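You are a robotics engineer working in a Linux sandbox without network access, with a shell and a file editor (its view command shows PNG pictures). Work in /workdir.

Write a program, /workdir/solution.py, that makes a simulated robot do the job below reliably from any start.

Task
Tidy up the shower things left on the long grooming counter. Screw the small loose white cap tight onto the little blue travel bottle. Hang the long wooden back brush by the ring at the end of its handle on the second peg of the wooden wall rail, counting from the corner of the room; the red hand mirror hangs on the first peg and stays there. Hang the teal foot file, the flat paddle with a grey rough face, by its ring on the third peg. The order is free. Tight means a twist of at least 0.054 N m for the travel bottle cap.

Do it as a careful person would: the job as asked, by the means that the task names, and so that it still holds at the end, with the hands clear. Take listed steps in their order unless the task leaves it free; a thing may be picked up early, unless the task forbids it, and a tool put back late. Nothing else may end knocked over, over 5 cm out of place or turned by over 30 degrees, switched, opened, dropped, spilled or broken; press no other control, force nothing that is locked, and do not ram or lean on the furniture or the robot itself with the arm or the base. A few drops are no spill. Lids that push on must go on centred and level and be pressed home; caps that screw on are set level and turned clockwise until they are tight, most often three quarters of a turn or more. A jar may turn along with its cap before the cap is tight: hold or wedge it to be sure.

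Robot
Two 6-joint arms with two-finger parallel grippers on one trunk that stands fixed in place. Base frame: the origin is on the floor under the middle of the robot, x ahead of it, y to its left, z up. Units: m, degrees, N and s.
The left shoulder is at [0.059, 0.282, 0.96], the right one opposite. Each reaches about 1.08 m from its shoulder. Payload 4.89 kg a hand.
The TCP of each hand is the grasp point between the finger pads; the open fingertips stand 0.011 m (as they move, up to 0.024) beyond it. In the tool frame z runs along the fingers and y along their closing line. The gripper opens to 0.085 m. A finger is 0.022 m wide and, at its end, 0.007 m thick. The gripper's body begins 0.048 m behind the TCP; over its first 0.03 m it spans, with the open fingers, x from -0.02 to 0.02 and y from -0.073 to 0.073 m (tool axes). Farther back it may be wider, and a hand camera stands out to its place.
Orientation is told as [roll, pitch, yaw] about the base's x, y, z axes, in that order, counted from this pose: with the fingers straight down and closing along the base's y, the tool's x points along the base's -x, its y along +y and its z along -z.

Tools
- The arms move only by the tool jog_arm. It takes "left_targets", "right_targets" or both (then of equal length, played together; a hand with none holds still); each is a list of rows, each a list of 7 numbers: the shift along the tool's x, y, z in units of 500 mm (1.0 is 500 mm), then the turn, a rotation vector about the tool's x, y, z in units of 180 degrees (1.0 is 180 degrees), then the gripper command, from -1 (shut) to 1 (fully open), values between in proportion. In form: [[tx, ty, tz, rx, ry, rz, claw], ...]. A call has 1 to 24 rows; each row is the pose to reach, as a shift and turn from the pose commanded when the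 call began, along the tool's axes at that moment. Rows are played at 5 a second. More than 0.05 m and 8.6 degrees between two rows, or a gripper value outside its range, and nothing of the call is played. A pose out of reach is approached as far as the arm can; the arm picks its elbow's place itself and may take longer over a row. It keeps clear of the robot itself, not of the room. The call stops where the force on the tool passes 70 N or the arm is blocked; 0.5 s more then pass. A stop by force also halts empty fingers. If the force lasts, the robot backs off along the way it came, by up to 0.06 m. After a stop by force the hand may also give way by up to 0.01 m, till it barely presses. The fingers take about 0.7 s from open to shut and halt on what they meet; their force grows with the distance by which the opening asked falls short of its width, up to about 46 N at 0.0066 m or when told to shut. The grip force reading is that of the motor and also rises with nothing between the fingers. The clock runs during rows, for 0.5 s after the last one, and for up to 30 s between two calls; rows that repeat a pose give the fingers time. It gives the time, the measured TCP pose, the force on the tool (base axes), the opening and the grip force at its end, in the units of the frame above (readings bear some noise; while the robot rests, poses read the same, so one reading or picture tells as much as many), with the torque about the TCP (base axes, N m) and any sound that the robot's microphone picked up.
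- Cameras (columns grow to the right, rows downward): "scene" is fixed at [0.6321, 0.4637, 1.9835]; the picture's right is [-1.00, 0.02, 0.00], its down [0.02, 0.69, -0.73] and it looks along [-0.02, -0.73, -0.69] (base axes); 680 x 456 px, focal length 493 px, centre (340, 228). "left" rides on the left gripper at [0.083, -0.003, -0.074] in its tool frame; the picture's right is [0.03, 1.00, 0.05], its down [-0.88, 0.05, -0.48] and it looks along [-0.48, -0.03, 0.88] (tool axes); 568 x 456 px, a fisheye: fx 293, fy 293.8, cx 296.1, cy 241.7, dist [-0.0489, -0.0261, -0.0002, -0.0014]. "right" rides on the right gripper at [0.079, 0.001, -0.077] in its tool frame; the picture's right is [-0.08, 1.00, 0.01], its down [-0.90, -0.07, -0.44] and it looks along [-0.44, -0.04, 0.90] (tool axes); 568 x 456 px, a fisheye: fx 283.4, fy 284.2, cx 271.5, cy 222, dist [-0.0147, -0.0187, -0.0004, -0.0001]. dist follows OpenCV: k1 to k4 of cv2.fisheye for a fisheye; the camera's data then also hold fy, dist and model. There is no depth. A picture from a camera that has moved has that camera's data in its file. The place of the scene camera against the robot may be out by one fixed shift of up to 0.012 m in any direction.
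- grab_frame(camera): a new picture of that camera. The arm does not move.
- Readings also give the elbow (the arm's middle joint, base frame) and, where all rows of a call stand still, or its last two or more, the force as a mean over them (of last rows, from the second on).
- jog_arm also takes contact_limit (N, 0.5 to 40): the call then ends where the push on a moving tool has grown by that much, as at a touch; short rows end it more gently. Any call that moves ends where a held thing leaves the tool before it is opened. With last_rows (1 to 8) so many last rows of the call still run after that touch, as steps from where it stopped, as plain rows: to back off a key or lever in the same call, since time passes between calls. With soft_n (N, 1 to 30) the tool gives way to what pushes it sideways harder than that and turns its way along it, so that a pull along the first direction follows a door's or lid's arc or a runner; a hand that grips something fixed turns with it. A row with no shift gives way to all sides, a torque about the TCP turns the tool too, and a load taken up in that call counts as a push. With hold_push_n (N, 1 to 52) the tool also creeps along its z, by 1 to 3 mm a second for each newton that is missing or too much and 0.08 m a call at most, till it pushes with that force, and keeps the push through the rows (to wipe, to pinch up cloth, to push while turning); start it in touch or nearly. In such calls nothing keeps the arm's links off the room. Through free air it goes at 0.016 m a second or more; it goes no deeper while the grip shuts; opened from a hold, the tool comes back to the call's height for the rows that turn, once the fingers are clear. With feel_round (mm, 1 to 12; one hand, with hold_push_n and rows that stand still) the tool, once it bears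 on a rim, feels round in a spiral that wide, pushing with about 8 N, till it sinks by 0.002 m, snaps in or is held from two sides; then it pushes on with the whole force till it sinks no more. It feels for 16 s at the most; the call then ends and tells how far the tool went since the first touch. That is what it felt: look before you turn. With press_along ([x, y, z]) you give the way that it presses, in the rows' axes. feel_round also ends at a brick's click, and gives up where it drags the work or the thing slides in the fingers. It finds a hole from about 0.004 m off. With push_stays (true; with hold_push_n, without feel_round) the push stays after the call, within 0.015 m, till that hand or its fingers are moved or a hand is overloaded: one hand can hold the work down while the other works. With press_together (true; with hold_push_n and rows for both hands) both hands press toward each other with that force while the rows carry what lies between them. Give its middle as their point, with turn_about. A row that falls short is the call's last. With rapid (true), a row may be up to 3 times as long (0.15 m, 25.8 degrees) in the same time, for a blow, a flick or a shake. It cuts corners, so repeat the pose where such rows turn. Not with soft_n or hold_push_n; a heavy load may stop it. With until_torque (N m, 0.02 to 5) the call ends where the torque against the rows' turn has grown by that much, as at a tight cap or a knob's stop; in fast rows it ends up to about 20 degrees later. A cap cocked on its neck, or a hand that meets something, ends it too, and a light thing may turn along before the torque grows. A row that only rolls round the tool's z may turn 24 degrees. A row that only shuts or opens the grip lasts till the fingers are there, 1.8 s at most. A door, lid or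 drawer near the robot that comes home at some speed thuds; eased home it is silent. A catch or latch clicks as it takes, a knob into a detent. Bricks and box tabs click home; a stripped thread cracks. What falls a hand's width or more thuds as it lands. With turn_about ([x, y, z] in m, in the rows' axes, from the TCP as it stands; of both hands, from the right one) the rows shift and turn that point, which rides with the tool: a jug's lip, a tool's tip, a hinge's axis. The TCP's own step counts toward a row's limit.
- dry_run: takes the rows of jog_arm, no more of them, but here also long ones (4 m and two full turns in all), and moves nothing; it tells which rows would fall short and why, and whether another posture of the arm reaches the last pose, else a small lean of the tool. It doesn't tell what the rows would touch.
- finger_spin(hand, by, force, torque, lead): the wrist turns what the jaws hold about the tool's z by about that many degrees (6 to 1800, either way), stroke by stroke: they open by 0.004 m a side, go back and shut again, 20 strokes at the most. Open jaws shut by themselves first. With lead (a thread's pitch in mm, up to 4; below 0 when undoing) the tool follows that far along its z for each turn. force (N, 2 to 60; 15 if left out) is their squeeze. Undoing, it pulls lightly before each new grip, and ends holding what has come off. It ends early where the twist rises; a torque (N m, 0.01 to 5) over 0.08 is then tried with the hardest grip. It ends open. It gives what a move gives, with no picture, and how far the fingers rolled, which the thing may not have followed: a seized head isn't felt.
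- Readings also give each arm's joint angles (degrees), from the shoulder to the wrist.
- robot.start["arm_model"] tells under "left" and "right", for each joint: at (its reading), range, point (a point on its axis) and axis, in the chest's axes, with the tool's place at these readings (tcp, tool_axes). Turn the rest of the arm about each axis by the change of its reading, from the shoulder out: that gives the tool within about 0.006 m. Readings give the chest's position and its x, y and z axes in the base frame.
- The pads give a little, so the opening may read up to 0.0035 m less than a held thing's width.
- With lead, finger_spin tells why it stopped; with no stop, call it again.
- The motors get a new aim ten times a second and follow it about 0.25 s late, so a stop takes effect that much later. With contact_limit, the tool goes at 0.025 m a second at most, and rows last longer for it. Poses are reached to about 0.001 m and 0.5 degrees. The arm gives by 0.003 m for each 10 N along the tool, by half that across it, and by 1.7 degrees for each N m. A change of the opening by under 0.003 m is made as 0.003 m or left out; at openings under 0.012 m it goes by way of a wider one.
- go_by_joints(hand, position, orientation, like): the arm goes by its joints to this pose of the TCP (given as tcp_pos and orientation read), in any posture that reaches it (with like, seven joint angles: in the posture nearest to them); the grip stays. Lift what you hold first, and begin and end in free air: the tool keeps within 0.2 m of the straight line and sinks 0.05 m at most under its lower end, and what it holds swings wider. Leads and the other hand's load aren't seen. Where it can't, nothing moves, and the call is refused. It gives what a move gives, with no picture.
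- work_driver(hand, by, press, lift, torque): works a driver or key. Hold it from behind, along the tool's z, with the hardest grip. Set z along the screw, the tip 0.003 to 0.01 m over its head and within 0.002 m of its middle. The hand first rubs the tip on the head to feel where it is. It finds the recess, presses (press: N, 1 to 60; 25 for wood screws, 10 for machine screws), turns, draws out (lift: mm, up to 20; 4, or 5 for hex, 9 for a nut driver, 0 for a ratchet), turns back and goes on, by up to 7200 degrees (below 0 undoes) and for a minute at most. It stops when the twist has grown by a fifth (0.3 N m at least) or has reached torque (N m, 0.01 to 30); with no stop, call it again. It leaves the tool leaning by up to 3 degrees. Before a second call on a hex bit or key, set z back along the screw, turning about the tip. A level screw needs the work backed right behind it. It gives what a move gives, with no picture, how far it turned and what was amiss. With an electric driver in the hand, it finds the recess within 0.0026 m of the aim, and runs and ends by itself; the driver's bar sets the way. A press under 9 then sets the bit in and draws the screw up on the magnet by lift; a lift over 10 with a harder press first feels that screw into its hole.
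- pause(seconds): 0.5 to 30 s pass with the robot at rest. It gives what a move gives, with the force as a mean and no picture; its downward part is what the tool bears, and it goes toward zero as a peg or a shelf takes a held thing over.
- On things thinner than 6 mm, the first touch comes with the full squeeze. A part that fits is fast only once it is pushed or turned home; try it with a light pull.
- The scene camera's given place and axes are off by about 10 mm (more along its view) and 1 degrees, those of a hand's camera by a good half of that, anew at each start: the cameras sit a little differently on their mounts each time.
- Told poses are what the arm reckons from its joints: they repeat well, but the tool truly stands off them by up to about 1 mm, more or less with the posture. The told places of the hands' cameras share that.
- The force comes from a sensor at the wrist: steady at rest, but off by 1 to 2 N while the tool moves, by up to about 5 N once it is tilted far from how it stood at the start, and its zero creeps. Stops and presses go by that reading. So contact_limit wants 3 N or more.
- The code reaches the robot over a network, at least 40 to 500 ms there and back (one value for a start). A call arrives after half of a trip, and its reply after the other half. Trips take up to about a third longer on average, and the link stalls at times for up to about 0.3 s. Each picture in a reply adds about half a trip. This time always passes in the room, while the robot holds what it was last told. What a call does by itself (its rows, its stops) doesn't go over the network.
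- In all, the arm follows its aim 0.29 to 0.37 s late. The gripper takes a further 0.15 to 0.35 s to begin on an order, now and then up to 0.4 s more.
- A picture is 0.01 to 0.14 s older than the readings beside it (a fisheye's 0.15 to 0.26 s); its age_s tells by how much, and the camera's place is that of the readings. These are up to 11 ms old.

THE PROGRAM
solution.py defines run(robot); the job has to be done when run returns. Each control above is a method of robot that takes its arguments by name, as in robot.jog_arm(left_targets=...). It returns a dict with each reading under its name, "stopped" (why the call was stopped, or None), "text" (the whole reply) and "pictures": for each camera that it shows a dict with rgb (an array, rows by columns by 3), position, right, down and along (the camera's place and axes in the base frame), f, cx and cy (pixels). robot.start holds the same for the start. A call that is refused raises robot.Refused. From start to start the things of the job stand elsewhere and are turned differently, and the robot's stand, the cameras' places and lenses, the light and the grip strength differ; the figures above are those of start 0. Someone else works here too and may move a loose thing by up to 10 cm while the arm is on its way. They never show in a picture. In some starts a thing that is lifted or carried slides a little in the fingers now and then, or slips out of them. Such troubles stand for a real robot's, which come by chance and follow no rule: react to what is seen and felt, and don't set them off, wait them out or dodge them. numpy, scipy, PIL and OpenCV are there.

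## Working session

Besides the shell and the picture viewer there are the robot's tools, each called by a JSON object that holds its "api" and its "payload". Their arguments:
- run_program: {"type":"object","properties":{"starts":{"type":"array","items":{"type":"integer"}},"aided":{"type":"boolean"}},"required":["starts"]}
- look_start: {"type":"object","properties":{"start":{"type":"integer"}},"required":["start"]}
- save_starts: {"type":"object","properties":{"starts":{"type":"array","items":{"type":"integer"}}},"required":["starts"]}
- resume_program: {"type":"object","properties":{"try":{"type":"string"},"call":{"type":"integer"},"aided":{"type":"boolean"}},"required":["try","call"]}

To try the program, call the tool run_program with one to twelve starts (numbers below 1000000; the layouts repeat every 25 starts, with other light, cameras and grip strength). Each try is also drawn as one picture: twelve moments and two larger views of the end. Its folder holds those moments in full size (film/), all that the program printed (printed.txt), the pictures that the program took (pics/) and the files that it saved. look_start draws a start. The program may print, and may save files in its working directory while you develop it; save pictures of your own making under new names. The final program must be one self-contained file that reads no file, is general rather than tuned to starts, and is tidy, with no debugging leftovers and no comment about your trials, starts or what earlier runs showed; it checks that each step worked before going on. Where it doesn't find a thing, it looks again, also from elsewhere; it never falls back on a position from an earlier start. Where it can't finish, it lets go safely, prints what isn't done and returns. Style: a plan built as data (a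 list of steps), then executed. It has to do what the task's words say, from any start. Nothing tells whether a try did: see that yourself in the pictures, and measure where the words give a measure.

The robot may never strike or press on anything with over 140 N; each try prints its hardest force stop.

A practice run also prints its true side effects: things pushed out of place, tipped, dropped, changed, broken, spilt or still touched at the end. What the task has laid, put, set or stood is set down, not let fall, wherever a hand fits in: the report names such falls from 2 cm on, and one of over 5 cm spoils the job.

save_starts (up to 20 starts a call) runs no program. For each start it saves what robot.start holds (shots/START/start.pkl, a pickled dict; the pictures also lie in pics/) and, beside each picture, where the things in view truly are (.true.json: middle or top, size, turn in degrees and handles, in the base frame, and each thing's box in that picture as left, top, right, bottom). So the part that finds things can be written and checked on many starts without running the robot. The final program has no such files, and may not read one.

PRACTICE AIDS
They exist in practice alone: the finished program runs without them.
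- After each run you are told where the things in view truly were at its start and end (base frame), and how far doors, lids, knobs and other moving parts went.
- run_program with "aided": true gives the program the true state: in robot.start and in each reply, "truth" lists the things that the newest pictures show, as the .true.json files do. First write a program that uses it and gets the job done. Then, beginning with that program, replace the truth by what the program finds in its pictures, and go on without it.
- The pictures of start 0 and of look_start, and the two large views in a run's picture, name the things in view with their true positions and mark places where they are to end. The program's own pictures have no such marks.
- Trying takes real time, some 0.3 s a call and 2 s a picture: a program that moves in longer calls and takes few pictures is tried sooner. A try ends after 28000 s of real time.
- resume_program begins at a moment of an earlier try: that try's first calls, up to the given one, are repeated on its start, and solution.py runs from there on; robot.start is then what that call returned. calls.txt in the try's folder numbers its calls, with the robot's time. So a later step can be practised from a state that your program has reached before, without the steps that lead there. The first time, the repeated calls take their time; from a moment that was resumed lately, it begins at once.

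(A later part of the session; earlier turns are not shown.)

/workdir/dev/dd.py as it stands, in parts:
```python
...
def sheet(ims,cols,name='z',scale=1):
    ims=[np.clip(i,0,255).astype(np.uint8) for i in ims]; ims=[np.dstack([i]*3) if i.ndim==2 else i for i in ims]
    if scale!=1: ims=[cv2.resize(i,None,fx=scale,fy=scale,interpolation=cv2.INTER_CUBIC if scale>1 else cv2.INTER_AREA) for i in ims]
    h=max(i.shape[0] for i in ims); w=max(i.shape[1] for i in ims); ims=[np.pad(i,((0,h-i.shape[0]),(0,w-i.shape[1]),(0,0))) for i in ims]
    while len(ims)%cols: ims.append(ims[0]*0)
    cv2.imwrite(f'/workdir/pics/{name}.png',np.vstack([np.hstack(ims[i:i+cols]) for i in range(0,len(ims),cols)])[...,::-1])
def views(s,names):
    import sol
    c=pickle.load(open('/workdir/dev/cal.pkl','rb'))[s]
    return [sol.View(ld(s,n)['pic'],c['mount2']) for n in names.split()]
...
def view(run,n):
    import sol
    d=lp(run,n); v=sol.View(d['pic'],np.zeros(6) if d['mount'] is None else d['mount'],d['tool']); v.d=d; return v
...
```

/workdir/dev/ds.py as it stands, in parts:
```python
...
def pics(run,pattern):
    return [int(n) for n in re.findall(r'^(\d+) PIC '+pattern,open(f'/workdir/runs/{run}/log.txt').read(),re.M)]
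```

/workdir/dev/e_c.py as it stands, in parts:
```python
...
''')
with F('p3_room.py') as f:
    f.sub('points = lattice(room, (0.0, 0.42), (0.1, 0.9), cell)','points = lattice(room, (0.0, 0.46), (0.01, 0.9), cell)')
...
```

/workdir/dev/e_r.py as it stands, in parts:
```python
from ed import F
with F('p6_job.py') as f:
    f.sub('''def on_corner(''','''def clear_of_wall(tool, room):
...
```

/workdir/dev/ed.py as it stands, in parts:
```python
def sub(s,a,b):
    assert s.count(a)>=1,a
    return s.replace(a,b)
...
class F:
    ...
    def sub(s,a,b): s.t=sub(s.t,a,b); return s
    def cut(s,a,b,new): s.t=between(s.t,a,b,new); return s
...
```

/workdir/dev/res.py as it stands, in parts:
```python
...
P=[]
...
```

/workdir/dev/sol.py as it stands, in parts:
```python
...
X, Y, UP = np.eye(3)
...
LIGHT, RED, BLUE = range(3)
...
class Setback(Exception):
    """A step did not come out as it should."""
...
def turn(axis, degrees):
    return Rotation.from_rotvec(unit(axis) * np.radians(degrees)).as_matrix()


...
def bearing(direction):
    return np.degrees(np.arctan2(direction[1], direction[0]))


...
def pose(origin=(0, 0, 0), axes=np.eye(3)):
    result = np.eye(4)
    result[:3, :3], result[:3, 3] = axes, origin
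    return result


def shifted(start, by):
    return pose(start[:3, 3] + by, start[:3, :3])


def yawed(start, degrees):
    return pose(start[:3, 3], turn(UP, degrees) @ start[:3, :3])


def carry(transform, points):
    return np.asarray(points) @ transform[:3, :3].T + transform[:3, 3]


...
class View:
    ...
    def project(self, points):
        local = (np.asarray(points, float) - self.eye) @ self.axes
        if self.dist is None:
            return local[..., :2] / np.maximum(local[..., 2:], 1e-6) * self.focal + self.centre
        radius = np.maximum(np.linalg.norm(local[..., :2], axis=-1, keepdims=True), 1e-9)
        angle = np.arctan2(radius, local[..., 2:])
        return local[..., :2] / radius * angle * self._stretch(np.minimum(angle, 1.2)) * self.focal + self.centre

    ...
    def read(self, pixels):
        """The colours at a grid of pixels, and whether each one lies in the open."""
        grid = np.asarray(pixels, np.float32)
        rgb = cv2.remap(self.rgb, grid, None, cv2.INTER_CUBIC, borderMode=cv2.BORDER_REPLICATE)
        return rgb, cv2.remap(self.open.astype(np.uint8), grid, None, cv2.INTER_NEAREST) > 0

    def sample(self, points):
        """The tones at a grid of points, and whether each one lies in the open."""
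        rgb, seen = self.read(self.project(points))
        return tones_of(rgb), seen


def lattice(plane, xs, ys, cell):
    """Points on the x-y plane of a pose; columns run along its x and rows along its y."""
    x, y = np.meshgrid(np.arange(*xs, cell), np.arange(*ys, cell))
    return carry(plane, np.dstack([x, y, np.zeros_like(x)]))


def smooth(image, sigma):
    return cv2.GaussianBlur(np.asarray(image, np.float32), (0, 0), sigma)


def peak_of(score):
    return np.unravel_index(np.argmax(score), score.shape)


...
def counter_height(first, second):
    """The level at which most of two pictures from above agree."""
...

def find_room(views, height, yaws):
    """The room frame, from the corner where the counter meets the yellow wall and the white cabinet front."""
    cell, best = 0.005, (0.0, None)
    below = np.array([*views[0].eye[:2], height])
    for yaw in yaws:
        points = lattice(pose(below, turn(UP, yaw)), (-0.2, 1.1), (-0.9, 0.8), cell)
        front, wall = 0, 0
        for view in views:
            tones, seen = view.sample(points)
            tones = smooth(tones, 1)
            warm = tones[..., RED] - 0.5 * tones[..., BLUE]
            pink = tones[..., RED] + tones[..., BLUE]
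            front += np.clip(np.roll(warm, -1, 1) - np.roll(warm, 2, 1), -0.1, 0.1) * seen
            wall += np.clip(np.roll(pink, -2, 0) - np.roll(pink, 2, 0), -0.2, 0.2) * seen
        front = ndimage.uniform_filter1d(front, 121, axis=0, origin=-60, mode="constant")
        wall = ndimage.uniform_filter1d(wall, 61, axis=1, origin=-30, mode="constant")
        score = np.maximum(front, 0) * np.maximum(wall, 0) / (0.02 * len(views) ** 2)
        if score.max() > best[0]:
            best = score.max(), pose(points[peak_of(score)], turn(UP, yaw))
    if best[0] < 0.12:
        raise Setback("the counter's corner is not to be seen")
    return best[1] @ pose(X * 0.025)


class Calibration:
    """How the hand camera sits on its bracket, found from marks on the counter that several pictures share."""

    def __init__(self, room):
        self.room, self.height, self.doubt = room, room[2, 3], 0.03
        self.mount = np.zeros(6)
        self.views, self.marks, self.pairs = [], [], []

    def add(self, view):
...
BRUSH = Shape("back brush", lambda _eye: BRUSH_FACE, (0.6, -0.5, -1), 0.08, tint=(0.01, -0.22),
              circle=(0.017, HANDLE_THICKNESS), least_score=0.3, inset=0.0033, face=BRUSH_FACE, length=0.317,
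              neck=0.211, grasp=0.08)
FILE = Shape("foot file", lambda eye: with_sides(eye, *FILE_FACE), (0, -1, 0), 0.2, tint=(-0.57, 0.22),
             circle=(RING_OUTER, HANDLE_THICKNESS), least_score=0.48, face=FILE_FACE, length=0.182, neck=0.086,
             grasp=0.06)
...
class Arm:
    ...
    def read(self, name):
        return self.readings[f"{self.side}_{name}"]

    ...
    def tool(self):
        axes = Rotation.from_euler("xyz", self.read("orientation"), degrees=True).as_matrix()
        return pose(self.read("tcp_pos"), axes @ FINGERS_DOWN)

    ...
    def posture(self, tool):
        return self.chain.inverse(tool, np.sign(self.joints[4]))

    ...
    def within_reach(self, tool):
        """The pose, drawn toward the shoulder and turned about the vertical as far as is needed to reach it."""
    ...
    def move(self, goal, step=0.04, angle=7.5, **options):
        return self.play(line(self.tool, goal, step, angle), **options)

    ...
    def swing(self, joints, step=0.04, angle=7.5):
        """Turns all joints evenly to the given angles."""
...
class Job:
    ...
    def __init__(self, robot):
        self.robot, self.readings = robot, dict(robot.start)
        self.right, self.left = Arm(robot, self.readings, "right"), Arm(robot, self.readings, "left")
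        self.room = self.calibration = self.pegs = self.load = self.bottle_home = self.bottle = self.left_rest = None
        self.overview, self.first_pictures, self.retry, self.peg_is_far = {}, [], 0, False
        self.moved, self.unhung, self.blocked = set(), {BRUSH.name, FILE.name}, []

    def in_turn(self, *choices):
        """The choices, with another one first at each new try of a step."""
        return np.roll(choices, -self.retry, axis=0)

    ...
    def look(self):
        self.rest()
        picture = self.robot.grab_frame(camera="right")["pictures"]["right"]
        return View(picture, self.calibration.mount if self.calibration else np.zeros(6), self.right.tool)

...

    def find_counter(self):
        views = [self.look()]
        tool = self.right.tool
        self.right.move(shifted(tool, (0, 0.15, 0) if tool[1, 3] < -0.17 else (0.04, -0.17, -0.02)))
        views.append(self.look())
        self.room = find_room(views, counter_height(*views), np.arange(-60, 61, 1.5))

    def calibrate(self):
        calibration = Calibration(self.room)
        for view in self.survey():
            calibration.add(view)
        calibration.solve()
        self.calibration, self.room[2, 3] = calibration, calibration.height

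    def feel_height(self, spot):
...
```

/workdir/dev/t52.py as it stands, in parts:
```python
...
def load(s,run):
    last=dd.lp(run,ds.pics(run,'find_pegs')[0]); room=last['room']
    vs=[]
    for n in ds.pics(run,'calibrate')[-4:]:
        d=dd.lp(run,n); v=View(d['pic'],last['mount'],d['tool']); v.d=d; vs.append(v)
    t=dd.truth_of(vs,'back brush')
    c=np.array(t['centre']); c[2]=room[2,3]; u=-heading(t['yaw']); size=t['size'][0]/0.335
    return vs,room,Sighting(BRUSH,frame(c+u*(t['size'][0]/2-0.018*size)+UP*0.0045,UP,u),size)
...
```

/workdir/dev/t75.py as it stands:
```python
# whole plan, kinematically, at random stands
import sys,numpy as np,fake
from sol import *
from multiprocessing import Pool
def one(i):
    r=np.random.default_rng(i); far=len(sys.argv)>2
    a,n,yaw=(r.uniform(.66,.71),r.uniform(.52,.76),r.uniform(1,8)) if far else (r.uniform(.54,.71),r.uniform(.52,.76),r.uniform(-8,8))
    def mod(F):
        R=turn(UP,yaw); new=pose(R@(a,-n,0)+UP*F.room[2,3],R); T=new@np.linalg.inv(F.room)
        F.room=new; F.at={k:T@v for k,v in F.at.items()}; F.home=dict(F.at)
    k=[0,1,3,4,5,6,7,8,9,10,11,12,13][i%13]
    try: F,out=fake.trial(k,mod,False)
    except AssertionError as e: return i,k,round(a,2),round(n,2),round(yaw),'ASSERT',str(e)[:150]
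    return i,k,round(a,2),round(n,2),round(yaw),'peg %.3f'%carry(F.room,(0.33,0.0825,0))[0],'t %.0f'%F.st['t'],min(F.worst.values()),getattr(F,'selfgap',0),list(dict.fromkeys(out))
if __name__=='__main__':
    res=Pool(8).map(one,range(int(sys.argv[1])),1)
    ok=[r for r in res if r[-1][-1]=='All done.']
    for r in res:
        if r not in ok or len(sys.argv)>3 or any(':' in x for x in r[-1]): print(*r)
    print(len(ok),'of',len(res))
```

```bash
cd /workdir/dev; cat > t81.py <<'E'
import sol,dd,ds,pickle,numpy as np,glob,re
from sol import *
ims=[]
for run in ('034_start15','034_start65'):
    vs=[dd.view(run,n) for n in ds.pics(run,'find_counter')]
    h=0.86
    below=np.array([*vs[0].eye[:2],h])
    pts=lattice(pose(below,turn(UP,0)),(-0.2,1.1),(-0.9,0.8),0.005)
    print(below)
    for v in vs:
        rgb,seen=v.read(v.project(pts)); rgb[~seen]*=0.3
        for p in ((.72,-.53),(-.064-.025,-1.101)):
            cv2.circle(rgb,(int((p[0]-pts[0,0,0])/.005),int((p[1]-pts[0,0,1])/.005)),5,(255,0,0),1)
        ims.append(rgb)
dd.sheet(ims,4,scale=1.5)
E
python3 t81.py; cat vp.py; ls /workdir/shots | head -80 | tr '\n' ' '; ls /workdir/runs/032_start15 /workdir/runs/032_start15/pics | head -30
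```

```text
[ 0.2 -0.2  0.9]
[ 0.2 -0.2  0.9]
import dd,cv2,sys
run,cols,scale=sys.argv[1],int(sys.argv[2]),float(sys.argv[3])
ims=[]
for n in sys.argv[4:]:
    im=cv2.imread(f'/workdir/runs/{run}/pics/{int(n):03d}_right.png')[...,::-1].copy()
    cv2.putText(im,n,(5,30),0,1.0,(255,0,0),2); ims.append(im)
dd.sheet(ims,cols,scale=scale)
0 1 10 11 12 13 2 3 4 5 6 7 8 9 /workdir/runs/032_start15:
calls.txt
film
film.png
pics
printed.txt
solution.py

/workdir/runs/032_start15/pics:
000_left.json
000_left.png
000_right.json
000_right.png
000_scene.json
000_scene.png
006_right.json
006_right.png
010_right.json
010_right.png
014_right.json
014_right.png
018_right.json
018_right.png
022_right.json
022_right.png
026_right.json
026_right.png
030_right.json
030_right.png
037_right.json
```

View /workdir/pics/z.png

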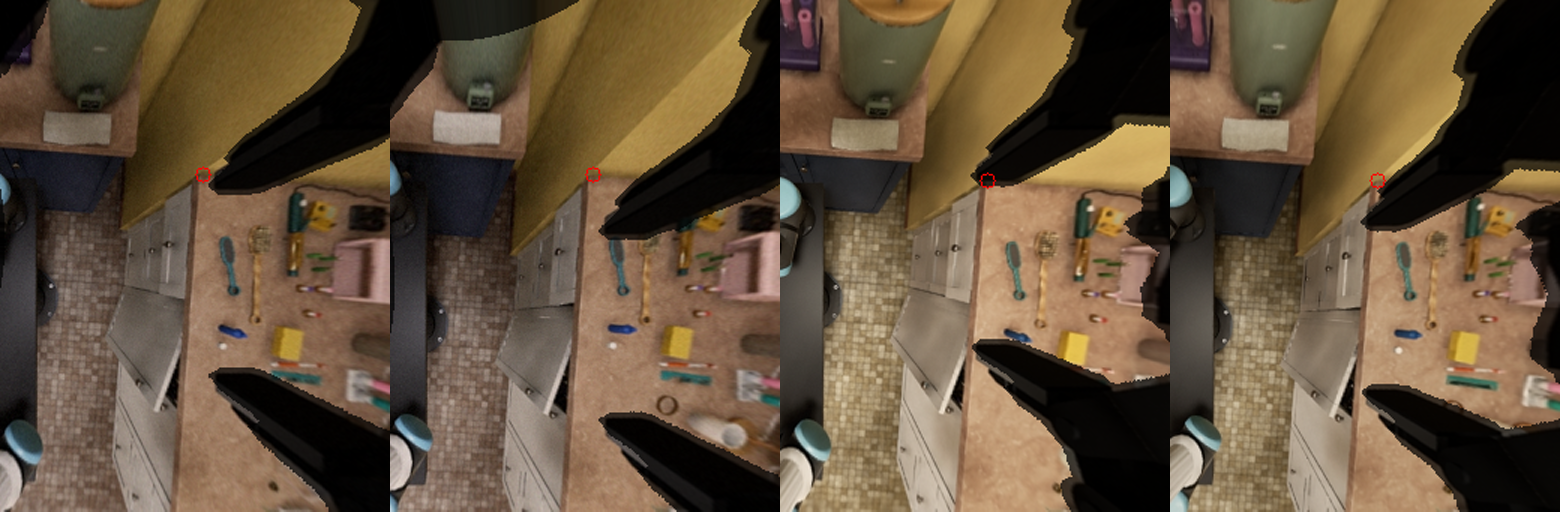

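```bash
cd /workdir/dev; cat > t82.py <<'E'
import sol,dd,ds,pickle,numpy as np,glob,re
from sol import *
def scores(views,height,yaw):
    cell=0.005
    below = np.array([*views[0].eye[:2], height])
    points = lattice(pose(below, turn(UP, yaw)), (-0.2, 1.1), (-0.9, 0.8), cell)
    front, wall = 0, 0
    for view in views:
        tones, seen = view.sample(points)
        tones = smooth(tones, 1)
        warm = tones[..., RED] - 0.5 * tones[..., BLUE]
        pink = tones[..., RED] + tones[..., BLUE]
        front += np.clip(np.roll(warm, -1, 1) - np.roll(warm, 2, 1), -0.1, 0.1) * seen
        wall += np.clip(np.roll(pink, -2, 0) - np.roll(pink, 2, 0), -0.2, 0.2) * seen
    front = ndimage.uniform_filter1d(front, 121, axis=0, origin=-60, mode="constant")
    wall = ndimage.uniform_filter1d(wall, 61, axis=1, origin=-30, mode="constant")
    return points,front,wall,np.maximum(front, 0) * np.maximum(wall, 0) / (0.02 * len(views) ** 2)
np.set_printoptions(precision=3)
for run,h in (('034_start15',.86),('034_start65',.85)):
    vs=[dd.view(run,n) for n in ds.pics(run,'find_counter')]
    for yaw in (-7.5,3):
        p,f,w,s=scores(vs,h,yaw); k=peak_of(s); print(run,yaw,s.shape,k,p[k],s[k].round(3),f[k]/.2,w[k]/.4)
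        s[:5]=0;s[:,:5]=0;k=peak_of(s); print('   inner',k,p[k],s[k].round(3),f[k]/.2,w[k]/.4)
E
python3 t82.py
```

```text
034_start15 -7.5 (341, 260) (np.int64(173), np.int64(165)) [ 0.858 -0.326  0.86 ] 0.152 0.32383502 0.4698624
   inner (np.int64(173), np.int64(165)) [ 0.858 -0.326  0.86 ] 0.152 0.32383502 0.4698624
034_start15 3 (341, 260) (np.int64(113), np.int64(125)) [ 0.685 -0.522  0.86 ] 0.374 0.9124557 0.4093881
   inner (np.int64(113), np.int64(125)) [ 0.685 -0.522  0.86 ] 0.374 0.9124557 0.4093881
034_start65 -7.5 (341, 260) (np.int64(0), np.int64(0)) [-0.089 -1.098  0.85 ] 0.397 0.46412405 0.8543768
   inner (np.int64(178), np.int64(163)) [ 0.835 -0.322  0.85 ] 0.139 0.39242628 0.35431382
034_start65 3 (341, 260) (np.int64(115), np.int64(130)) [ 0.693 -0.533  0.85 ] 0.312 0.8587743 0.36283016
   inner (np.int64(115), np.int64(130)) [ 0.693 -0.533  0.85 ] 0.312 0.8587743 0.36283016
```

```bash
cd /workdir/dev; cat > t83.py <<'E'
import sol,dd,ds,pickle,numpy as np,glob,re,sys
from sol import *
from multiprocessing import Pool
def step(image,weights,axis): return ndimage.correlate1d(image,weights,axis,mode='nearest')
def scores(views,height,yaw):
    cell=0.005
    below = np.array([*views[0].eye[:2], height])
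    points = lattice(pose(below, turn(UP, yaw)), (-0.2, 1.1), (-0.9, 0.8), cell)
    front, wall, count = 0, 0, 0
    for view in views:
        tones, seen = view.sample(points)
        tones = smooth(tones, 1)
        warm = tones[..., RED] - 0.5 * tones[..., BLUE]
        pink = tones[..., RED] + tones[..., BLUE]
        front += np.clip(step(warm,(-1,0,0,1,0),1), -0.1, 0.1) * seen
        wall += np.clip(step(pink,(-1,0,0,0,1),0), -0.2, 0.2) * seen
        count += seen
    out=[]
    for n in (len(views),np.maximum(count,1)):
        f = ndimage.uniform_filter1d(front/n, 121, axis=0, origin=-60, mode="constant")
        w = ndimage.uniform_filter1d(wall/n, 61, axis=1, origin=-30, mode="constant")
        out.append(np.maximum(f, 0) * np.maximum(w, 0) / 0.02)
    out.append(np.maximum(f/.1, 0)**2 * np.maximum(w/.2, 0))
    return points,out
rooms=pickle.load(open('rooms.pkl','rb'))
def one(a):
    s,run=a
    vs=[dd.view(run,n) for n in ds.pics(run,'find_counter')][:2]
    h=counter_height(*vs); R=rooms[s%25]; c=carry(R,(-.025,0,0)); y0=bearing(R[:3,0])
    good=np.zeros(3);bad=np.zeros(3);where=[None]*3
    for yaw in np.arange(-60,61,1.5):
        p,S=scores(vs,h,yaw)
        near=(np.linalg.norm((p-c)[...,:2],axis=2)<0.09)&(abs(yaw-y0)<7)
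        for i,sc in enumerate(S):
            good[i]=max(good[i],(sc*near).max())
            if (sc*~near).max()>bad[i]: bad[i]=(sc*~near).max(); where[i]=(carry(np.linalg.inv(R),p[peak_of(sc*~near)])[:2]*100).round().tolist(),round(yaw-y0)
    return s,h,good,bad,where
if __name__=='__main__':
    runs=ds.runs(); runs[65]='034_start65'
    np.set_printoptions(precision=2)
    with Pool(2) as P: res=P.map(one,runs.items())
    pickle.dump(res,open('/tmp/t83.pkl','wb'))
    print(len(res))
    for i in range(3):
        print('variant',i,'min good',min(r[2][i] for r in res).round(2),'max bad',max(r[3][i] for r in res).round(2))
        for s,h,g,b,w in sorted(res,key=lambda r:r[2][i]/r[3][i])[:6]: print('  ',s,round(h,3),g[i].round(2),b[i].round(2),w[i])
E
time OMP_NUM_THREADS=1 python3 t83.py
```

```text
multiprocessing.pool.RemoteTraceback: 
"""
Traceback (most recent call last):
  File "/workdir/dev/t83.py", line 29, in one
    h=counter_height(*vs); R=rooms[s%25]; c=carry(R,(-.025,0,0)); y0=bearing(R[:3,0])
                                            ~~~~~^^^^^^^^^^^^^^^
  File "/workdir/dev/sol.py", line 69, in carry
    return np.asarray(points) @ transform[:3, :3].T + transform[:3, 3]
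                                ~~~~~~~~~^^^^^^^^
TypeError: tuple indices must be integers or slices, not tuple
"""

The above exception was the direct cause of the following exception:

Traceback (most recent call last):
  File "/workdir/dev/t83.py", line 41, in <module>
    with Pool(2) as P: res=P.map(one,runs.items())
                           ~~~~~^^^^^^^^^^^^^^^^^^
TypeError: tuple indices must be integers or slices, not tuple

real	0m3.435s
user	0m5.533s
sys	0m0.189s
```

```bash
cd /workdir/dev; grep -l rooms.pkl *.py; grep -n -B12 "dump.*rooms" t7*.py | cut -c1-220; python3 -c "
import pickle;r=pickle.load(open('rooms.pkl','rb'));print([type(x) for x in r[0]], r[15][0])"
```

```text
t74.py
t76.py
t80.py
t83.py
t74.py-7-for s,r in ds.runs(26).items(): by.setdefault(s%25,[]).append(r)
t74.py-8-rooms={}
t74.py-9-for k,rs in sorted(by.items()):
t74.py-10-    r=[r for r in rs if ds.pics(r,'hang>')][-1]
t74.py-11-    d=dd.lp(r,ds.pics(r,'hang>')[0]); j=Job(R); j.room=d['room']; peg=d['pegs'][2]; rooms[k]=(d['room'],d['pegs'])
t74.py-12-    j.load=Load(Sighting(BRUSH,pose((0.08,0,0.018),turn(X,180))),None,0)
t74.py-13-    ATT=[]; sol.ring_on=lambda peg,dd_,*a:(ATT.append(tuple(map(float,a))),ring_on(peg,dd_,*a))[1]
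t74.py-14-    try: j.threading_way(peg); a=ATT[-1]
t74.py-15-    except Setback: a=None
t74.py-16-    L=''.join(open(f'/workdir/runs/{r}/log.txt').read() for r in rs)
t74.py-17-    T=re.findall(r"hang>thread r {'contact_limit': 6}.*",L)
t74.py-18-    print(k,'base in room',(carry(np.linalg.inv(j.room),(0,0,0))*1000).round(),'yaw %.0f'%bearing(j.room[:3,0]),(peg[:3,3]*1000).round(),a,'passes',len(T),'touched',sum('asked' in t for t in T))
t74.py:19:pickle.dump(rooms,open('rooms.pkl','wb'))
[<class 'numpy.ndarray'>, <class 'dict'>] [[ 0.99862953 -0.05233596  0.          0.71999779]
 [ 0.05233596  0.99862953  0.         -0.53499907]
 [ 0.          0.          1.          0.8597    ]
 [ 0.          0.          0.          1.        ]]
```

```bash
cd /workdir/dev; sed -i 's/R=rooms\[s%25\];/R=rooms[s%25][0];/' t83.py; time OMP_NUM_THREADS=1 python3 t83.py
```

```text
85
variant 0 min good 0.31 max bad 0.58
   80 0.865 0.31 0.29 ([-52.0, -1.0], -4)
   15 0.86 0.37 0.33 ([-5.0, 50.0], 0)
   37 0.855 0.71 0.58 ([-56.0, -3.0], -6)
   40 0.865 0.54 0.44 ([-56.0, -4.0], -4)
   65 0.85 0.32 0.25 ([35.0, 1.0], 1)
   62 0.85 0.38 0.28 ([-55.0, -0.0], -8)
variant 1 min good 0.44 max bad 0.58
   15 0.86 0.53 0.43 ([33.0, 1.0], 1)
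   112 0.845 0.53 0.41 ([33.0, -1.0], -2)
   75 0.865 0.52 0.38 ([33.0, -0.0], 0)
   38 0.855 0.54 0.38 ([35.0, -1.0], 6)
   37 0.855 0.85 0.58 ([-56.0, -3.0], -6)
   80 0.865 0.44 0.29 ([-52.0, -1.0], -4)
variant 2 min good 0.37 max bad 0.43
   15 0.86 0.49 0.32 ([-5.0, 50.0], 0)
   37 0.855 0.72 0.43 ([-56.0, -3.0], -6)
   80 0.865 0.37 0.21 ([-2.0, 39.0], -2)
   77 0.875 0.43 0.22 ([35.0, -3.0], 6)
   75 0.865 0.43 0.18 ([21.0, -1.0], 3)
   1 0.885 0.76 0.31 ([-41.0, -6.0], 3)
real	2m6.832s
user	4m1.846s
sys	0m1.359s
```

```bash
cd /workdir/dev; cat > t84.py <<'E'
import sol,dd,ds,pickle,numpy as np
from sol import *
rooms=pickle.load(open('rooms.pkl','rb'))
runs=ds.runs(); runs[65]='034_start65'
regs={'counter':((0.0,.06),(0.05,.6)),'wall':((0,.3),(-.12,-.02)),'by wall':((0,.25),(.02,.06)),'cabinet':((-.08,-.04),(0.05,.6)),'floor':((-.5,-.35),(.25,.5))}
T={k:[] for k in regs}; S=[]
for s,run in runs.items():
    vs=[dd.view(run,n) for n in ds.pics(run,'find_counter')][:2]; R=rooms[s%25][0]
    S.append([s,*carry(np.linalg.inv(R),vs[0].tool[:3,3]),*vs[0].tool[:3,3],bearing(-vs[0].tool[:3,0]),vs[0].tool[2,2]])
    for k,(xs,ys) in regs.items():
        t=np.concatenate([a[b] for a,b in (v.sample(lattice(R,xs,ys,.005)) for v in vs)])
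        T[k].append(np.median(t,axis=0) if len(t) else [np.nan]*3)
np.set_printoptions(precision=2)
for k in T:
    d=np.array(T[k])-(np.array(T['counter']) if k!='counter' else 0)
    print(k,'min',np.nanmin(d,0),'med',np.nanmedian(d,0),'max',np.nanmax(d,0))
S=np.array(S); print(S.min(0)[1:],S.max(0)[1:],sep='\n')
E
python3 t84.py
```

```text
counter min [ 4.67  0.02 -0.35] med [ 5.01  0.16 -0.2 ] max [ 5.28  0.31 -0.1 ]
wall min [-0.38 -0.07 -0.48] med [-0.09 -0.01 -0.34] max [ 0.11  0.09 -0.21]
by wall min [-0.44  0.02 -0.17] med [-0.15  0.05 -0.07] max [-0.01  0.14 -0.03]
cabinet min [-0.36 -0.16  0.05] med [-0.12 -0.1   0.11] max [ 0.03 -0.03  0.18]
floor min [-0.92 -0.2  -0.13] med [-0.56 -0.11  0.14] max [0.03 0.02 0.27]
[-0.41  0.18  0.55  0.24 -0.4   1.4  -0.2  -1.  ]
[-0.09  0.52  0.6   0.36 -0.18  1.46  0.1  -1.  ]
```

```bash
cd /workdir/dev; python3 - <<'E'
s=open('t83.py').read()
a=s.index('def scores'); b=s.index("rooms=pickle")
s=s[:a]+'''def mean_from(image,n,axis): return ndimage.uniform_filter1d(image,n,axis=axis,origin=-(n//2),mode="constant")
def scores(views,height,yaw):
    cell=0.005
    below = np.array([*views[0].eye[:2], height])
    points = lattice(pose(below, turn(UP, yaw)), (-0.2, 1.1), (-0.9, 0.8), cell)
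    front, wall, count, wall2, wall3, front2 = 0, 0, 0, 0, 0, 0
    for view in views:
        tones, seen = view.sample(points)
        tones = smooth(tones, 1)
        bright = seen & (ndimage.minimum_filter(tones[..., LIGHT], 5) > np.percentile(tones[seen, LIGHT], 80) - 1.0)
        warm = tones[..., RED] - 0.5 * tones[..., BLUE]
        pink = tones[..., RED] + tones[..., BLUE]
        f=np.clip(step(warm,(-1,0,0,1,0),1)/.1, -1, 1); w=np.clip(step(pink,(-1,0,0,0,1),0)/.2, -1, 1)
        front += f * bright
        wall += w * bright
        yellow = tones[..., BLUE] < np.median(tones[bright, BLUE]) - 0.12
        wall2 += w * bright * ndimage.shift(yellow*1., (6,0), order=0)
        count += seen
    n=np.maximum(count,1)
    f=np.maximum(mean_from(front/n,121,0),0); w=np.maximum(mean_from(wall/n,61,1),0); w2=np.maximum(mean_from(wall2/n,61,1),0)
    return points,[f*w,f*f*w,f*f*w2]
'''+s[b:]
open('t83.py','w').write(s)
E
time OMP_NUM_THREADS=1 python3 t83.py
```

```text
85
variant 0 min good 0.27 max bad 0.45
   33 0.87 0.27 0.37 ([19.0, -4.0], 6)
   83 0.87 0.29 0.38 ([33.0, -2.0], 3)
   8 0.865 0.29 0.36 ([34.0, -3.0], 4)
   108 0.855 0.29 0.35 ([17.0, -1.0], 4)
   58 0.87 0.33 0.33 ([17.0, -3.0], 4)
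   51 0.885 0.42 0.4 ([18.0, 2.0], 0)
variant 1 min good 0.08 max bad 0.23
   33 0.87 0.08 0.17 ([19.0, -4.0], 6)
   83 0.87 0.09 0.15 ([33.0, -2.0], 3)
   108 0.855 0.1 0.15 ([18.0, -2.0], 7)
   8 0.865 0.09 0.13 ([34.0, -3.0], 4)
   58 0.87 0.12 0.15 ([19.0, -4.0], 7)
   51 0.885 0.17 0.17 ([18.0, 2.0], 0)
variant 2 min good 0.08 max bad 0.21
   33 0.87 0.08 0.17 ([19.0, -4.0], 6)
   83 0.87 0.09 0.15 ([33.0, -2.0], 3)
   108 0.855 0.09 0.15 ([18.0, -2.0], 7)
   8 0.865 0.09 0.13 ([34.0, -3.0], 4)
   58 0.87 0.12 0.15 ([19.0, -4.0], 7)
   51 0.885 0.17 0.17 ([18.0, 2.0], 0)
real	2m31.542s
user	4m49.630s
sys	0m1.347s
```

```bash
cd /workdir/dev; cat > t81.py <<'E'
import sol,dd,ds,pickle,numpy as np,glob,re,sys
from sol import *
rooms=pickle.load(open('rooms.pkl','rb')); runs=ds.runs(); runs[65]='034_start65'
ims=[]
for s in map(int,sys.argv[1:]):
    run=runs[s]
    vs=[dd.view(run,n) for n in ds.pics(run,'find_counter')]
    pts=lattice(rooms[s%25][0],(-0.7,0.6),(-0.3,1.1),0.005)
    v=vs[0]; rgb,seen=v.read(v.project(pts)); rgb[~seen]*=0.3
    cv2.putText(rgb,str(s),(5,20),0,.7,(255,0,0),2); ims.append(rgb)
dd.sheet(ims,5,scale=1.1)
E
python3 t81.py 33 51 80 37 77 75 112 38 62 4
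```

```text
(no output)
```

View /workdir/pics/z.png

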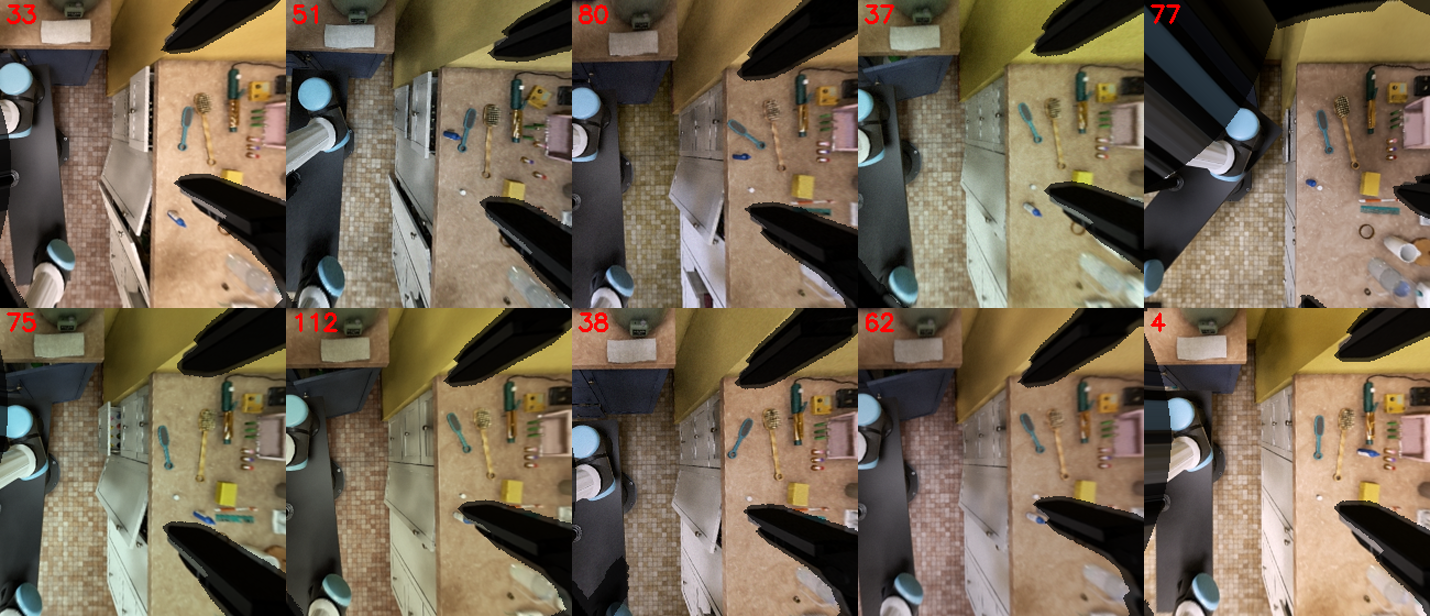

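```bash
cd /workdir/dev; python3 - <<'E'
s=open('t83.py').read()
a=s.index('def scores'); b=s.index("rooms=pickle")
s=s[:a]+'''def scores(views,height,yaw):
    cell=0.005
    below = np.array([*views[0].eye[:2], height])
    points = lattice(pose(below, turn(UP, yaw)), (-0.2, 1.1), (-0.9, 0.8), cell)
    front, wall, count, plain, wide = 0, 0, 0, 0, 0
    for view in views:
        tones, seen = view.sample(points)
        tones = smooth(tones, 1)
        warm = tones[..., RED] - 0.5 * tones[..., BLUE]
        pink = tones[..., RED] + tones[..., BLUE]
        front += np.clip(step(warm,(-1,0,0,1,0),1)/.1, -1, 1) * seen
        w=np.clip(step(pink,(-1,0,0,0,1),0)/.2, -1, 1)
        wall += w * seen
        plain += (np.linalg.norm((tones - smooth(tones, 3)) * (.4, 1, 1), axis=2) < .03) * seen
        wide += (tones[..., BLUE] < np.median(tones[seen, BLUE]) - 0.2) * seen
        count += seen
    n=np.maximum(count,1); known=(count>0)*1.
    f=np.maximum(mean_from(front/n,121,0),0); w=np.maximum(mean_from(wall/n,61,1),0)
    strip=lambda a: mean_from(mean_from(a,121,0),17,1)
    p=strip(plain/n)/(strip(known)+.05)
    back=lambda a: mean_from(mean_from(a[::-1],25,0)[::-1],61,1)
    y=back(wide/n)/(back(known)+.05)
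    return points,[f*w*p,f*w*y,f*w*p*y]
'''+s[b:]
open('t83.py','w').write(s)
E
time OMP_NUM_THREADS=1 python3 t83.py
```

```text
85
variant 0 min good 0.18 max bad 0.27
   82 0.86 0.33 0.26 ([7.0, 0.0], -3)
   80 0.865 0.18 0.13 ([-2.0, 39.0], -2)
   36 0.87 0.33 0.23 ([7.0, -0.0], 1)
   15 0.86 0.3 0.2 ([-5.0, 50.0], 0)
   107 0.86 0.4 0.26 ([7.0, 1.0], -3)
   75 0.865 0.23 0.15 ([21.0, -1.0], 2)
variant 1 min good 0.15 max bad 0.41
   15 0.86 0.5 0.4 ([33.0, 1.0], 1)
   112 0.845 0.49 0.39 ([33.0, -1.0], -2)
   75 0.865 0.47 0.35 ([33.0, -1.0], 0)
   38 0.855 0.5 0.35 ([35.0, -1.0], 6)
   5 0.86 0.49 0.31 ([34.0, 0.0], 1)
   48 0.855 0.48 0.31 ([33.0, -0.0], -2)
variant 2 min good 0.08 max bad 0.24
   82 0.86 0.28 0.21 ([7.0, 0.0], -3)
   36 0.87 0.31 0.21 ([7.0, -0.0], 1)
   75 0.865 0.2 0.13 ([1.0, 1.0], -10)
   111 0.885 0.35 0.22 ([7.0, -1.0], 1)
   33 0.87 0.33 0.2 ([18.0, -4.0], 4)
   107 0.86 0.37 0.22 ([7.0, 1.0], -3)
real	2m41.311s
user	5m7.666s
sys	0m1.473s
```

```bash
cd /workdir/dev; cat > t85.py <<'E'
import sol,dd,ds,pickle,numpy as np,glob,re,sys
from sol import *
from multiprocessing import Pool
def step(image,weights,axis): return ndimage.correlate1d(image,weights,axis,mode='nearest')
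def mean_from(image,n,axis): return ndimage.uniform_filter1d(image,n,axis=axis,origin=-(n//2),mode="constant")
def feats(views,height,yaw):
    below = np.array([*views[0].eye[:2], height])
    points = lattice(pose(below, turn(UP, yaw)), (-0.2, 1.1), (-0.9, 0.8), .005)
    front, wall, count, blue, plain = 0, 0, 0, 0, 0
    for view in views:
        tones, seen = view.sample(points)
        tones = smooth(tones, 1)
        warm = tones[..., RED] - 0.5 * tones[..., BLUE]
        pink = tones[..., RED] + tones[..., BLUE]
        front += np.clip(step(warm,(-1,0,0,1,0),1)/.1, -1, 1) * seen
        wall += np.clip(step(pink,(-1,0,0,0,1),0)/.2, -1, 1) * seen
        plain += (np.linalg.norm((tones - smooth(tones, 3)) * (.4, 1, 1), axis=2) < .03) * seen
        blue += tones[..., BLUE] * seen
        count += seen
    n=np.maximum(count,1); known=(count>0)*1.
    F={}
    for L in (121,161): F[f'f{L}']=mean_from(front/n,L,0); F[f'kf{L}']=mean_from(known,L,0)
    for L in (61,81): F[f'w{L}']=mean_from(wall/n,L,1); F[f'kw{L}']=mean_from(known,L,1)
    F['wb']=mean_from((wall/n)[:,::-1],31,1)[:,::-1]
    strip=lambda a: mean_from(mean_from(a,121,0),17,1)
    back=lambda a: mean_from(mean_from(a[::-1],25,0)[::-1],61,1)
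    F['p']=strip(plain/n)/(strip(known)+.05)
    F['y']=strip(blue/n)/(strip(known)+.001)-back(blue/n)/(back(known)+.001)
    return points,F
rooms=pickle.load(open('rooms.pkl','rb'))
def one(a):
    s,run=a
    vs=[dd.view(run,n) for n in ds.pics(run,'find_counter')][:2]
    h=counter_height(*vs); R=rooms[s%25][0]; y0=bearing(R[:3,0]); out=[]
    for yaw in np.arange(-60,61,1.5):
        p,F=feats(vs,h,yaw)
        sc=np.maximum(F['f121']+F['f161'],0)*np.maximum(F['w61']/(F['kw61']+.1),0)/2
        m=(sc==ndimage.maximum_filter(sc,5))&(sc>.04)
        q=carry(np.linalg.inv(R),p[m]); F={k:v[m] for k,v in F.items()}; F.update(X=q[:,0]+.025,Y=q[:,1],A=np.full(len(q),yaw-y0)); out.append(F)
    return s,{k:np.concatenate([o[k] for o in out]) for k in out[0]}
if __name__=='__main__':
    runs=ds.runs(); runs[65]='034_start65'
    with Pool(2) as P: pickle.dump(dict(P.map(one,runs.items())),open('/tmp/t85.pkl','wb'))
E
time OMP_NUM_THREADS=1 python3 t85.py
cat > t86.py <<'E'
import pickle,numpy as np,sys
D=pickle.load(open('/tmp/t85.pkl','rb'))
for e in sys.argv[1:]:
    res=[]
    for s,F in D.items():
        sc=eval(e,dict(np=np,P=lambda a:np.maximum(a,0),clip=np.clip),F); near=(np.hypot(F['X'],F['Y'])<.06)&(abs(F['A'])<7)
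        k=np.argmax(sc*~near); res.append(((sc*near).max()/sc[k],s,(sc*near).max(),sc[k],(round(F['X'][k]*100),round(F['Y'][k]*100),round(F['A'][k]))))
    print(e,'| min good %.2f max bad %.2f'%(min(r[2] for r in res),max(r[3] for r in res)))
    print('    ','; '.join('%.1f s%d %s'%(r[0],r[1],r[4]) for r in sorted(res)[:5]))
E
python3 t86.py 'f121*w61' 'f161*w81' 'P(f161)**2*w81' 'P(f161/(kf161+.1))**2*w81/(kw81+.1)' 'P(f161/(kf161+.2))**2*w81/(kw81+.2)*clip(y/.2,0,1)' 'P(f121/(kf121+.2))**2*w61/(kw61+.2)*clip(y/.2,0,1)' 'P(f121/(kf121+.2))**2*w61/(kw61+.2)' 'P(f121)**2*w81/(kw81+.2)' 'P(f121)**3*w81/(kw81+.2)*clip(y/.2,0,1)'
```

```text
f121*w61 | min good 0.43 max bad 0.58
     1.2 s15 (35, 1, 1); 1.3 s112 (36, -1, -2); 1.4 s75 (36, 0, 0); 1.4 s38 (37, -1, 6); 1.5 s37 (-53, -3, -6)
f161*w81 | min good 0.37 max bad 0.44
     1.5 s80 (-50, -1, -4); 2.0 s23 (36, -3, 4); 2.0 s75 (23, -1, 2); 2.0 s17 (31, 17, 3); 2.0 s37 (-53, -3, -6)
P(f161)**2*w81 | min good 0.31 max bad 0.35
     1.9 s80 (-50, -1, -4); 2.3 s37 (-53, -3, -6); 2.4 s1 (-39, -6, 3); 2.7 s101 (-38, -6, 3); 2.8 s23 (-1, 66, -2)
P(f161/(kf161+.1))**2*w81/(kw81+.1) | min good 0.35 max bad 0.26
     2.3 s37 (-53, -3, -6); 2.4 s1 (-39, -6, 3); 2.4 s13 (0, 61, -2); 2.6 s38 (0, 61, -2); 2.6 s23 (-1, 66, -2)
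P(f161/(kf161+.2))**2*w81/(kw81+.2)*clip(y/.2,0,1) | min good 0.26 max bad 0.15
     2.4 s1 (-39, -6, 3); 3.3 s110 (-27, -5, 8); 3.4 s37 (-53, -3, -6); 3.7 s31 (-31, -7, 6); 3.8 s101 (-38, -6, 3)
P(f121/(kf121+.2))**2*w61/(kw61+.2)*clip(y/.2,0,1) | min good 0.25 max bad 0.18
     2.2 s75 (24, -1, 3); 2.4 s1 (-39, -6, 3); 2.5 s37 (-53, -3, -6); 2.8 s47 (26, -3, 8); 2.9 s100 (24, -1, 3)
P(f121/(kf121+.2))**2*w61/(kw61+.2) | min good 0.25 max bad 0.25
     1.7 s37 (-53, -3, -6); 2.1 s77 (38, -2, 6); 2.2 s75 (24, -1, 3); 2.3 s15 (-2, 50, 0); 2.4 s80 (0, 39, -2)
P(f121)**2*w81/(kw81+.2) | min good 0.35 max bad 0.25
     2.2 s75 (24, -1, 3); 2.3 s23 (-1, 66, -2); 2.5 s37 (-53, -3, -6); 2.5 s38 (0, 61, -2); 2.5 s77 (2, 58, 2)
P(f121)**3*w81/(kw81+.2)*clip(y/.2,0,1) | min good 0.23 max bad 0.16
     3.4 s75 (24, -1, 3); 3.5 s1 (-39, -6, 3); 4.3 s37 (-53, -3, -6); 4.7 s77 (38, -2, 6); 4.8 s80 (-47, 35, -3)
real	2m41.424s
user	5m8.032s
sys	0m0.869s
```

```bash
cd /workdir/dev; python3 t86.py 'P(f161/(kf161+.2))**3*w81/(kw81+.2)*clip(y/.2,0,1)' 'P(f161/(kf161+.1))**3*w81/(kw81+.1)*clip(y/.25,0,1)' 'P(f161/(kf161+.1))**3*w81/(kw81+.1)*clip(y/.25,0,1)*p' 'P(f161/(kf161+.1))**2*w81/(kw81+.1)*clip(y/.25,0,1)*p' 'P(f161/(kf161+.1))**3*w81/(kw81+.1)*p' 'P(f121/(kf121+.1))**3*w81/(kw81+.1)*clip(y/.25,0,1)*p'
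```

```text
P(f161/(kf161+.2))**3*w81/(kw81+.2)*clip(y/.2,0,1) | min good 0.18 max bad 0.10
     2.5 s1 (-39, -6, 3); 3.8 s37 (-53, -3, -6); 3.9 s101 (-38, -6, 3); 3.9 s33 (-47, -6, -6); 4.3 s110 (-29, -5, 6)
P(f161/(kf161+.1))**3*w81/(kw81+.1)*clip(y/.25,0,1) | min good 0.25 max bad 0.14
     2.5 s1 (-39, -6, 3); 4.0 s101 (-38, -6, 3); 4.3 s110 (-29, -5, 6); 4.4 s31 (-31, -7, 6); 4.4 s36 (-30, -5, 7)
P(f161/(kf161+.1))**3*w81/(kw81+.1)*clip(y/.25,0,1)*p | min good 0.11 max bad 0.05
     3.6 s1 (-39, -6, 3); 5.6 s75 (-44, -5, 3); 5.8 s33 (-47, -6, -6); 5.8 s101 (-38, -6, 3); 7.0 s76 (-40, -7, 2)
P(f161/(kf161+.1))**2*w81/(kw81+.1)*clip(y/.25,0,1)*p | min good 0.14 max bad 0.07
     3.4 s1 (-39, -6, 3); 4.0 s75 (23, -1, 2); 4.2 s33 (17, -3, 1); 4.7 s61 (7, 2, -2); 4.9 s36 (8, 1, -2)
P(f161/(kf161+.1))**3*w81/(kw81+.1)*p | min good 0.11 max bad 0.14
     1.4 s82 (-1, 58, 0); 1.5 s13 (0, 61, -2); 1.5 s38 (0, 61, -2); 1.7 s23 (-1, 66, -2); 1.7 s80 (0, 39, -2)
P(f121/(kf121+.1))**3*w81/(kw81+.1)*clip(y/.25,0,1)*p | min good 0.12 max bad 0.05
     2.9 s75 (24, -1, 3); 4.1 s100 (24, -1, 3); 5.0 s1 (-39, -6, 3); 5.0 s50 (25, -1, 3); 5.7 s77 (2, 30, 2)
```

```bash
cd /workdir/dev; cat ed.py; python3 - <<'E'
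from ed import F
with F('p3_room.py') as f:
    f.cut('def find_room(','class Calibration','''def corner_score(views, points):
    """How much each point of a lattice looks like the counter's corner between white cabinet front and yellow wall."""
    def mean_ahead(image, columns, rows, doubt):
        total, known = (cv2.blur(part, (columns, abs(rows)), None, (0, max(-rows - 1, 0)), cv2.BORDER_CONSTANT)
                        for part in (image, np.minimum(count, 1.0)))
        return total / (known + doubt)

    signs, count = 0, 0
    for view in views:
        tones, seen = view.sample(points)
        _, red, blue = np.moveaxis(smooth(tones, 1), -1, 0)
        warmer = ndimage.correlate1d(red - 0.5 * blue, (-1, 0, 0, 1, 0), axis=1)
        pinker = ndimage.correlate1d(red + blue, (-1, 0, 0, 0, 1), axis=0)
        signs += np.array([np.clip(warmer / 0.1, -1, 1), np.clip(pinker / 0.2, -1, 1), blue]) * seen
        count += seen
    front, wall, blue = signs / np.maximum(count, 1)
    yellower = np.clip((mean_ahead(blue, 17, 121, 0.001) - mean_ahead(blue, 61, -25, 0.001)) / 0.25, 0, 1)
    return np.maximum(mean_ahead(front, 1, 161, 0.1), 0) ** 3 * mean_ahead(wall, 81, 1, 0.1) * yellower


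def find_room(views):
    below, best = np.array([*views[0].eye[:2], counter_height(*views)]), (0.0, None)
    for yaw in np.arange(-60, 61, 1.5):
        points = lattice(pose(below, turn(UP, yaw)), (-0.2, 1.1), (-0.9, 0.8), 0.005)
        score = corner_score(views, points)
        if score.max() > best[0]:
            best = score.max(), pose(points[peak_of(score)], turn(UP, yaw))
    if best[0] < 0.15:
        raise Setback("the counter's corner is not to be seen")
    return best[1] @ pose(X * 0.025)


''')
with F('p6_job.py') as f:
    f.cut('    def find_counter(self):','        calibration = Calibration(self.room)','''    def find_counter(self):
        """Looks from two places high before the robot; at each new try the hand leans and turns another way."""
        lean, yaw = self.in_turn((0, 0), (20, 0), (15, -20), (15, 20))[0]
        first = self.right.within_reach(yawed(self.lookout, yaw) @ pose(axes=turn(Y, -lean)))
        self.right.swing(self.right.posture(first))
        view = self.look()
        self.right.move(shifted(first, (0, 0.15, 0) if first[1, 3] < -0.17 else (0.04, -0.17, -0.02)))
        self.room = find_room([view, self.look()])

    def calibrate(self):
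        """Finds how the camera sits; where that keeps failing, the counter is sought anew."""
        if self.retry % 3 == 2:
            self.find_counter()
''')
    f.sub("        self.moved, self.unhung, self.blocked = set(), {BRUSH.name, FILE.name}, []\n","        self.moved, self.unhung, self.blocked, self.lookout = set(), {BRUSH.name, FILE.name}, [], self.right.tool\n")
E
./mk.sh; grep -n "find_room\|counter_height" wrap.py fake.py t75.py res.py
cat > t87.py <<'E'
import sol,dd,ds,pickle,numpy as np,sys
sys.path.insert(0,'bak'); import sol_034 as old
from sol import *
from multiprocessing import Pool
rooms=pickle.load(open('rooms.pkl','rb'))
def one(a):
    s,run=a
    vs=[dd.view(run,n) for n in ds.pics(run,'find_counter')][:2]
    R=find_room(vs); O=old.find_room(vs,R[2,3],np.arange(-60,61,1.5)) if s!=65 else rooms[15][0]
    d=np.linalg.inv(O)@R
    return s,d[0,3]*1000,d[1,3]*1000,bearing(d[:3,0])
if __name__=='__main__':
    runs=ds.runs(); runs[65]='034_start65'
    with Pool(2) as P: res=np.array(P.map(one,runs.items()))
    print(len(res),'min',res.min(0)[1:],'mean',res.mean(0)[1:],'max',res.max(0)[1:]); print(res[np.abs(res[:,1:]*(1,1,5)).max(1)>10])
E
time OMP_NUM_THREADS=1 python3 t87.py
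```

```text
def sub(s,a,b):
    assert s.count(a)>=1,a
    return s.replace(a,b)
def between(s,a,b,new):
    i=s.index(a); j=s.index(b,i+1) if b else len(s)
    return s[:i]+new+s[j:]
class F:
    def __init__(s,n): s.n=n; s.t=open(n).read()
    def sub(s,a,b): s.t=sub(s.t,a,b); return s
    def cut(s,a,b,new): s.t=between(s.t,a,b,new); return s
    def __enter__(s): return s
    def __exit__(s,e,*a):
        if e is None: open(s.n,'w').write(s.t)
wrap.py:65:    for name in ("find_on_counter", "find_fallen", "best_fit", "find_pegs", "find_rail", "hangs_on", "hollowness", "counter_height"):
fake.py:61:    M.View=lambda *a:type('V',(),dict(open=np.zeros(1),tool=a[2])); M.find_fallen=lambda *a:None; M.counter_height=lambda *a:0; M.find_room=lambda *a:F.room.copy()
85 min [-12.2 -10.1  -1.5] mean [ 3.  -1.5  0.7] max [22.   8.1  3. ]
[[  2.   11.1  -5.5   1.5]
 [  8.   22.   -4.7   3. ]
 [ 17.   12.2  -2.9   1.5]
 [ 23.   17.9  -6.1   3. ]
 [ 25.   20.4  -7.1   3. ]
 [ 28.   14.3  -4.8   1.5]
 [ 43.  -10.    0.    0. ]
 [ 76.   10.8  -0.6   1.5]
 [ 77.  -12.2   6.2  -1.5]
 [ 81.   10.4  -0.9   1.5]
 [ 87.   10.3  -3.6   1.5]
 [101.   11.2  -1.1   1.5]
 [103.    8.9 -10.1   1.5]
 [ 65.   16.8  -5.8   3. ]]
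real	3m9.529s
user	5m59.222s
sys	0m1.583s
```

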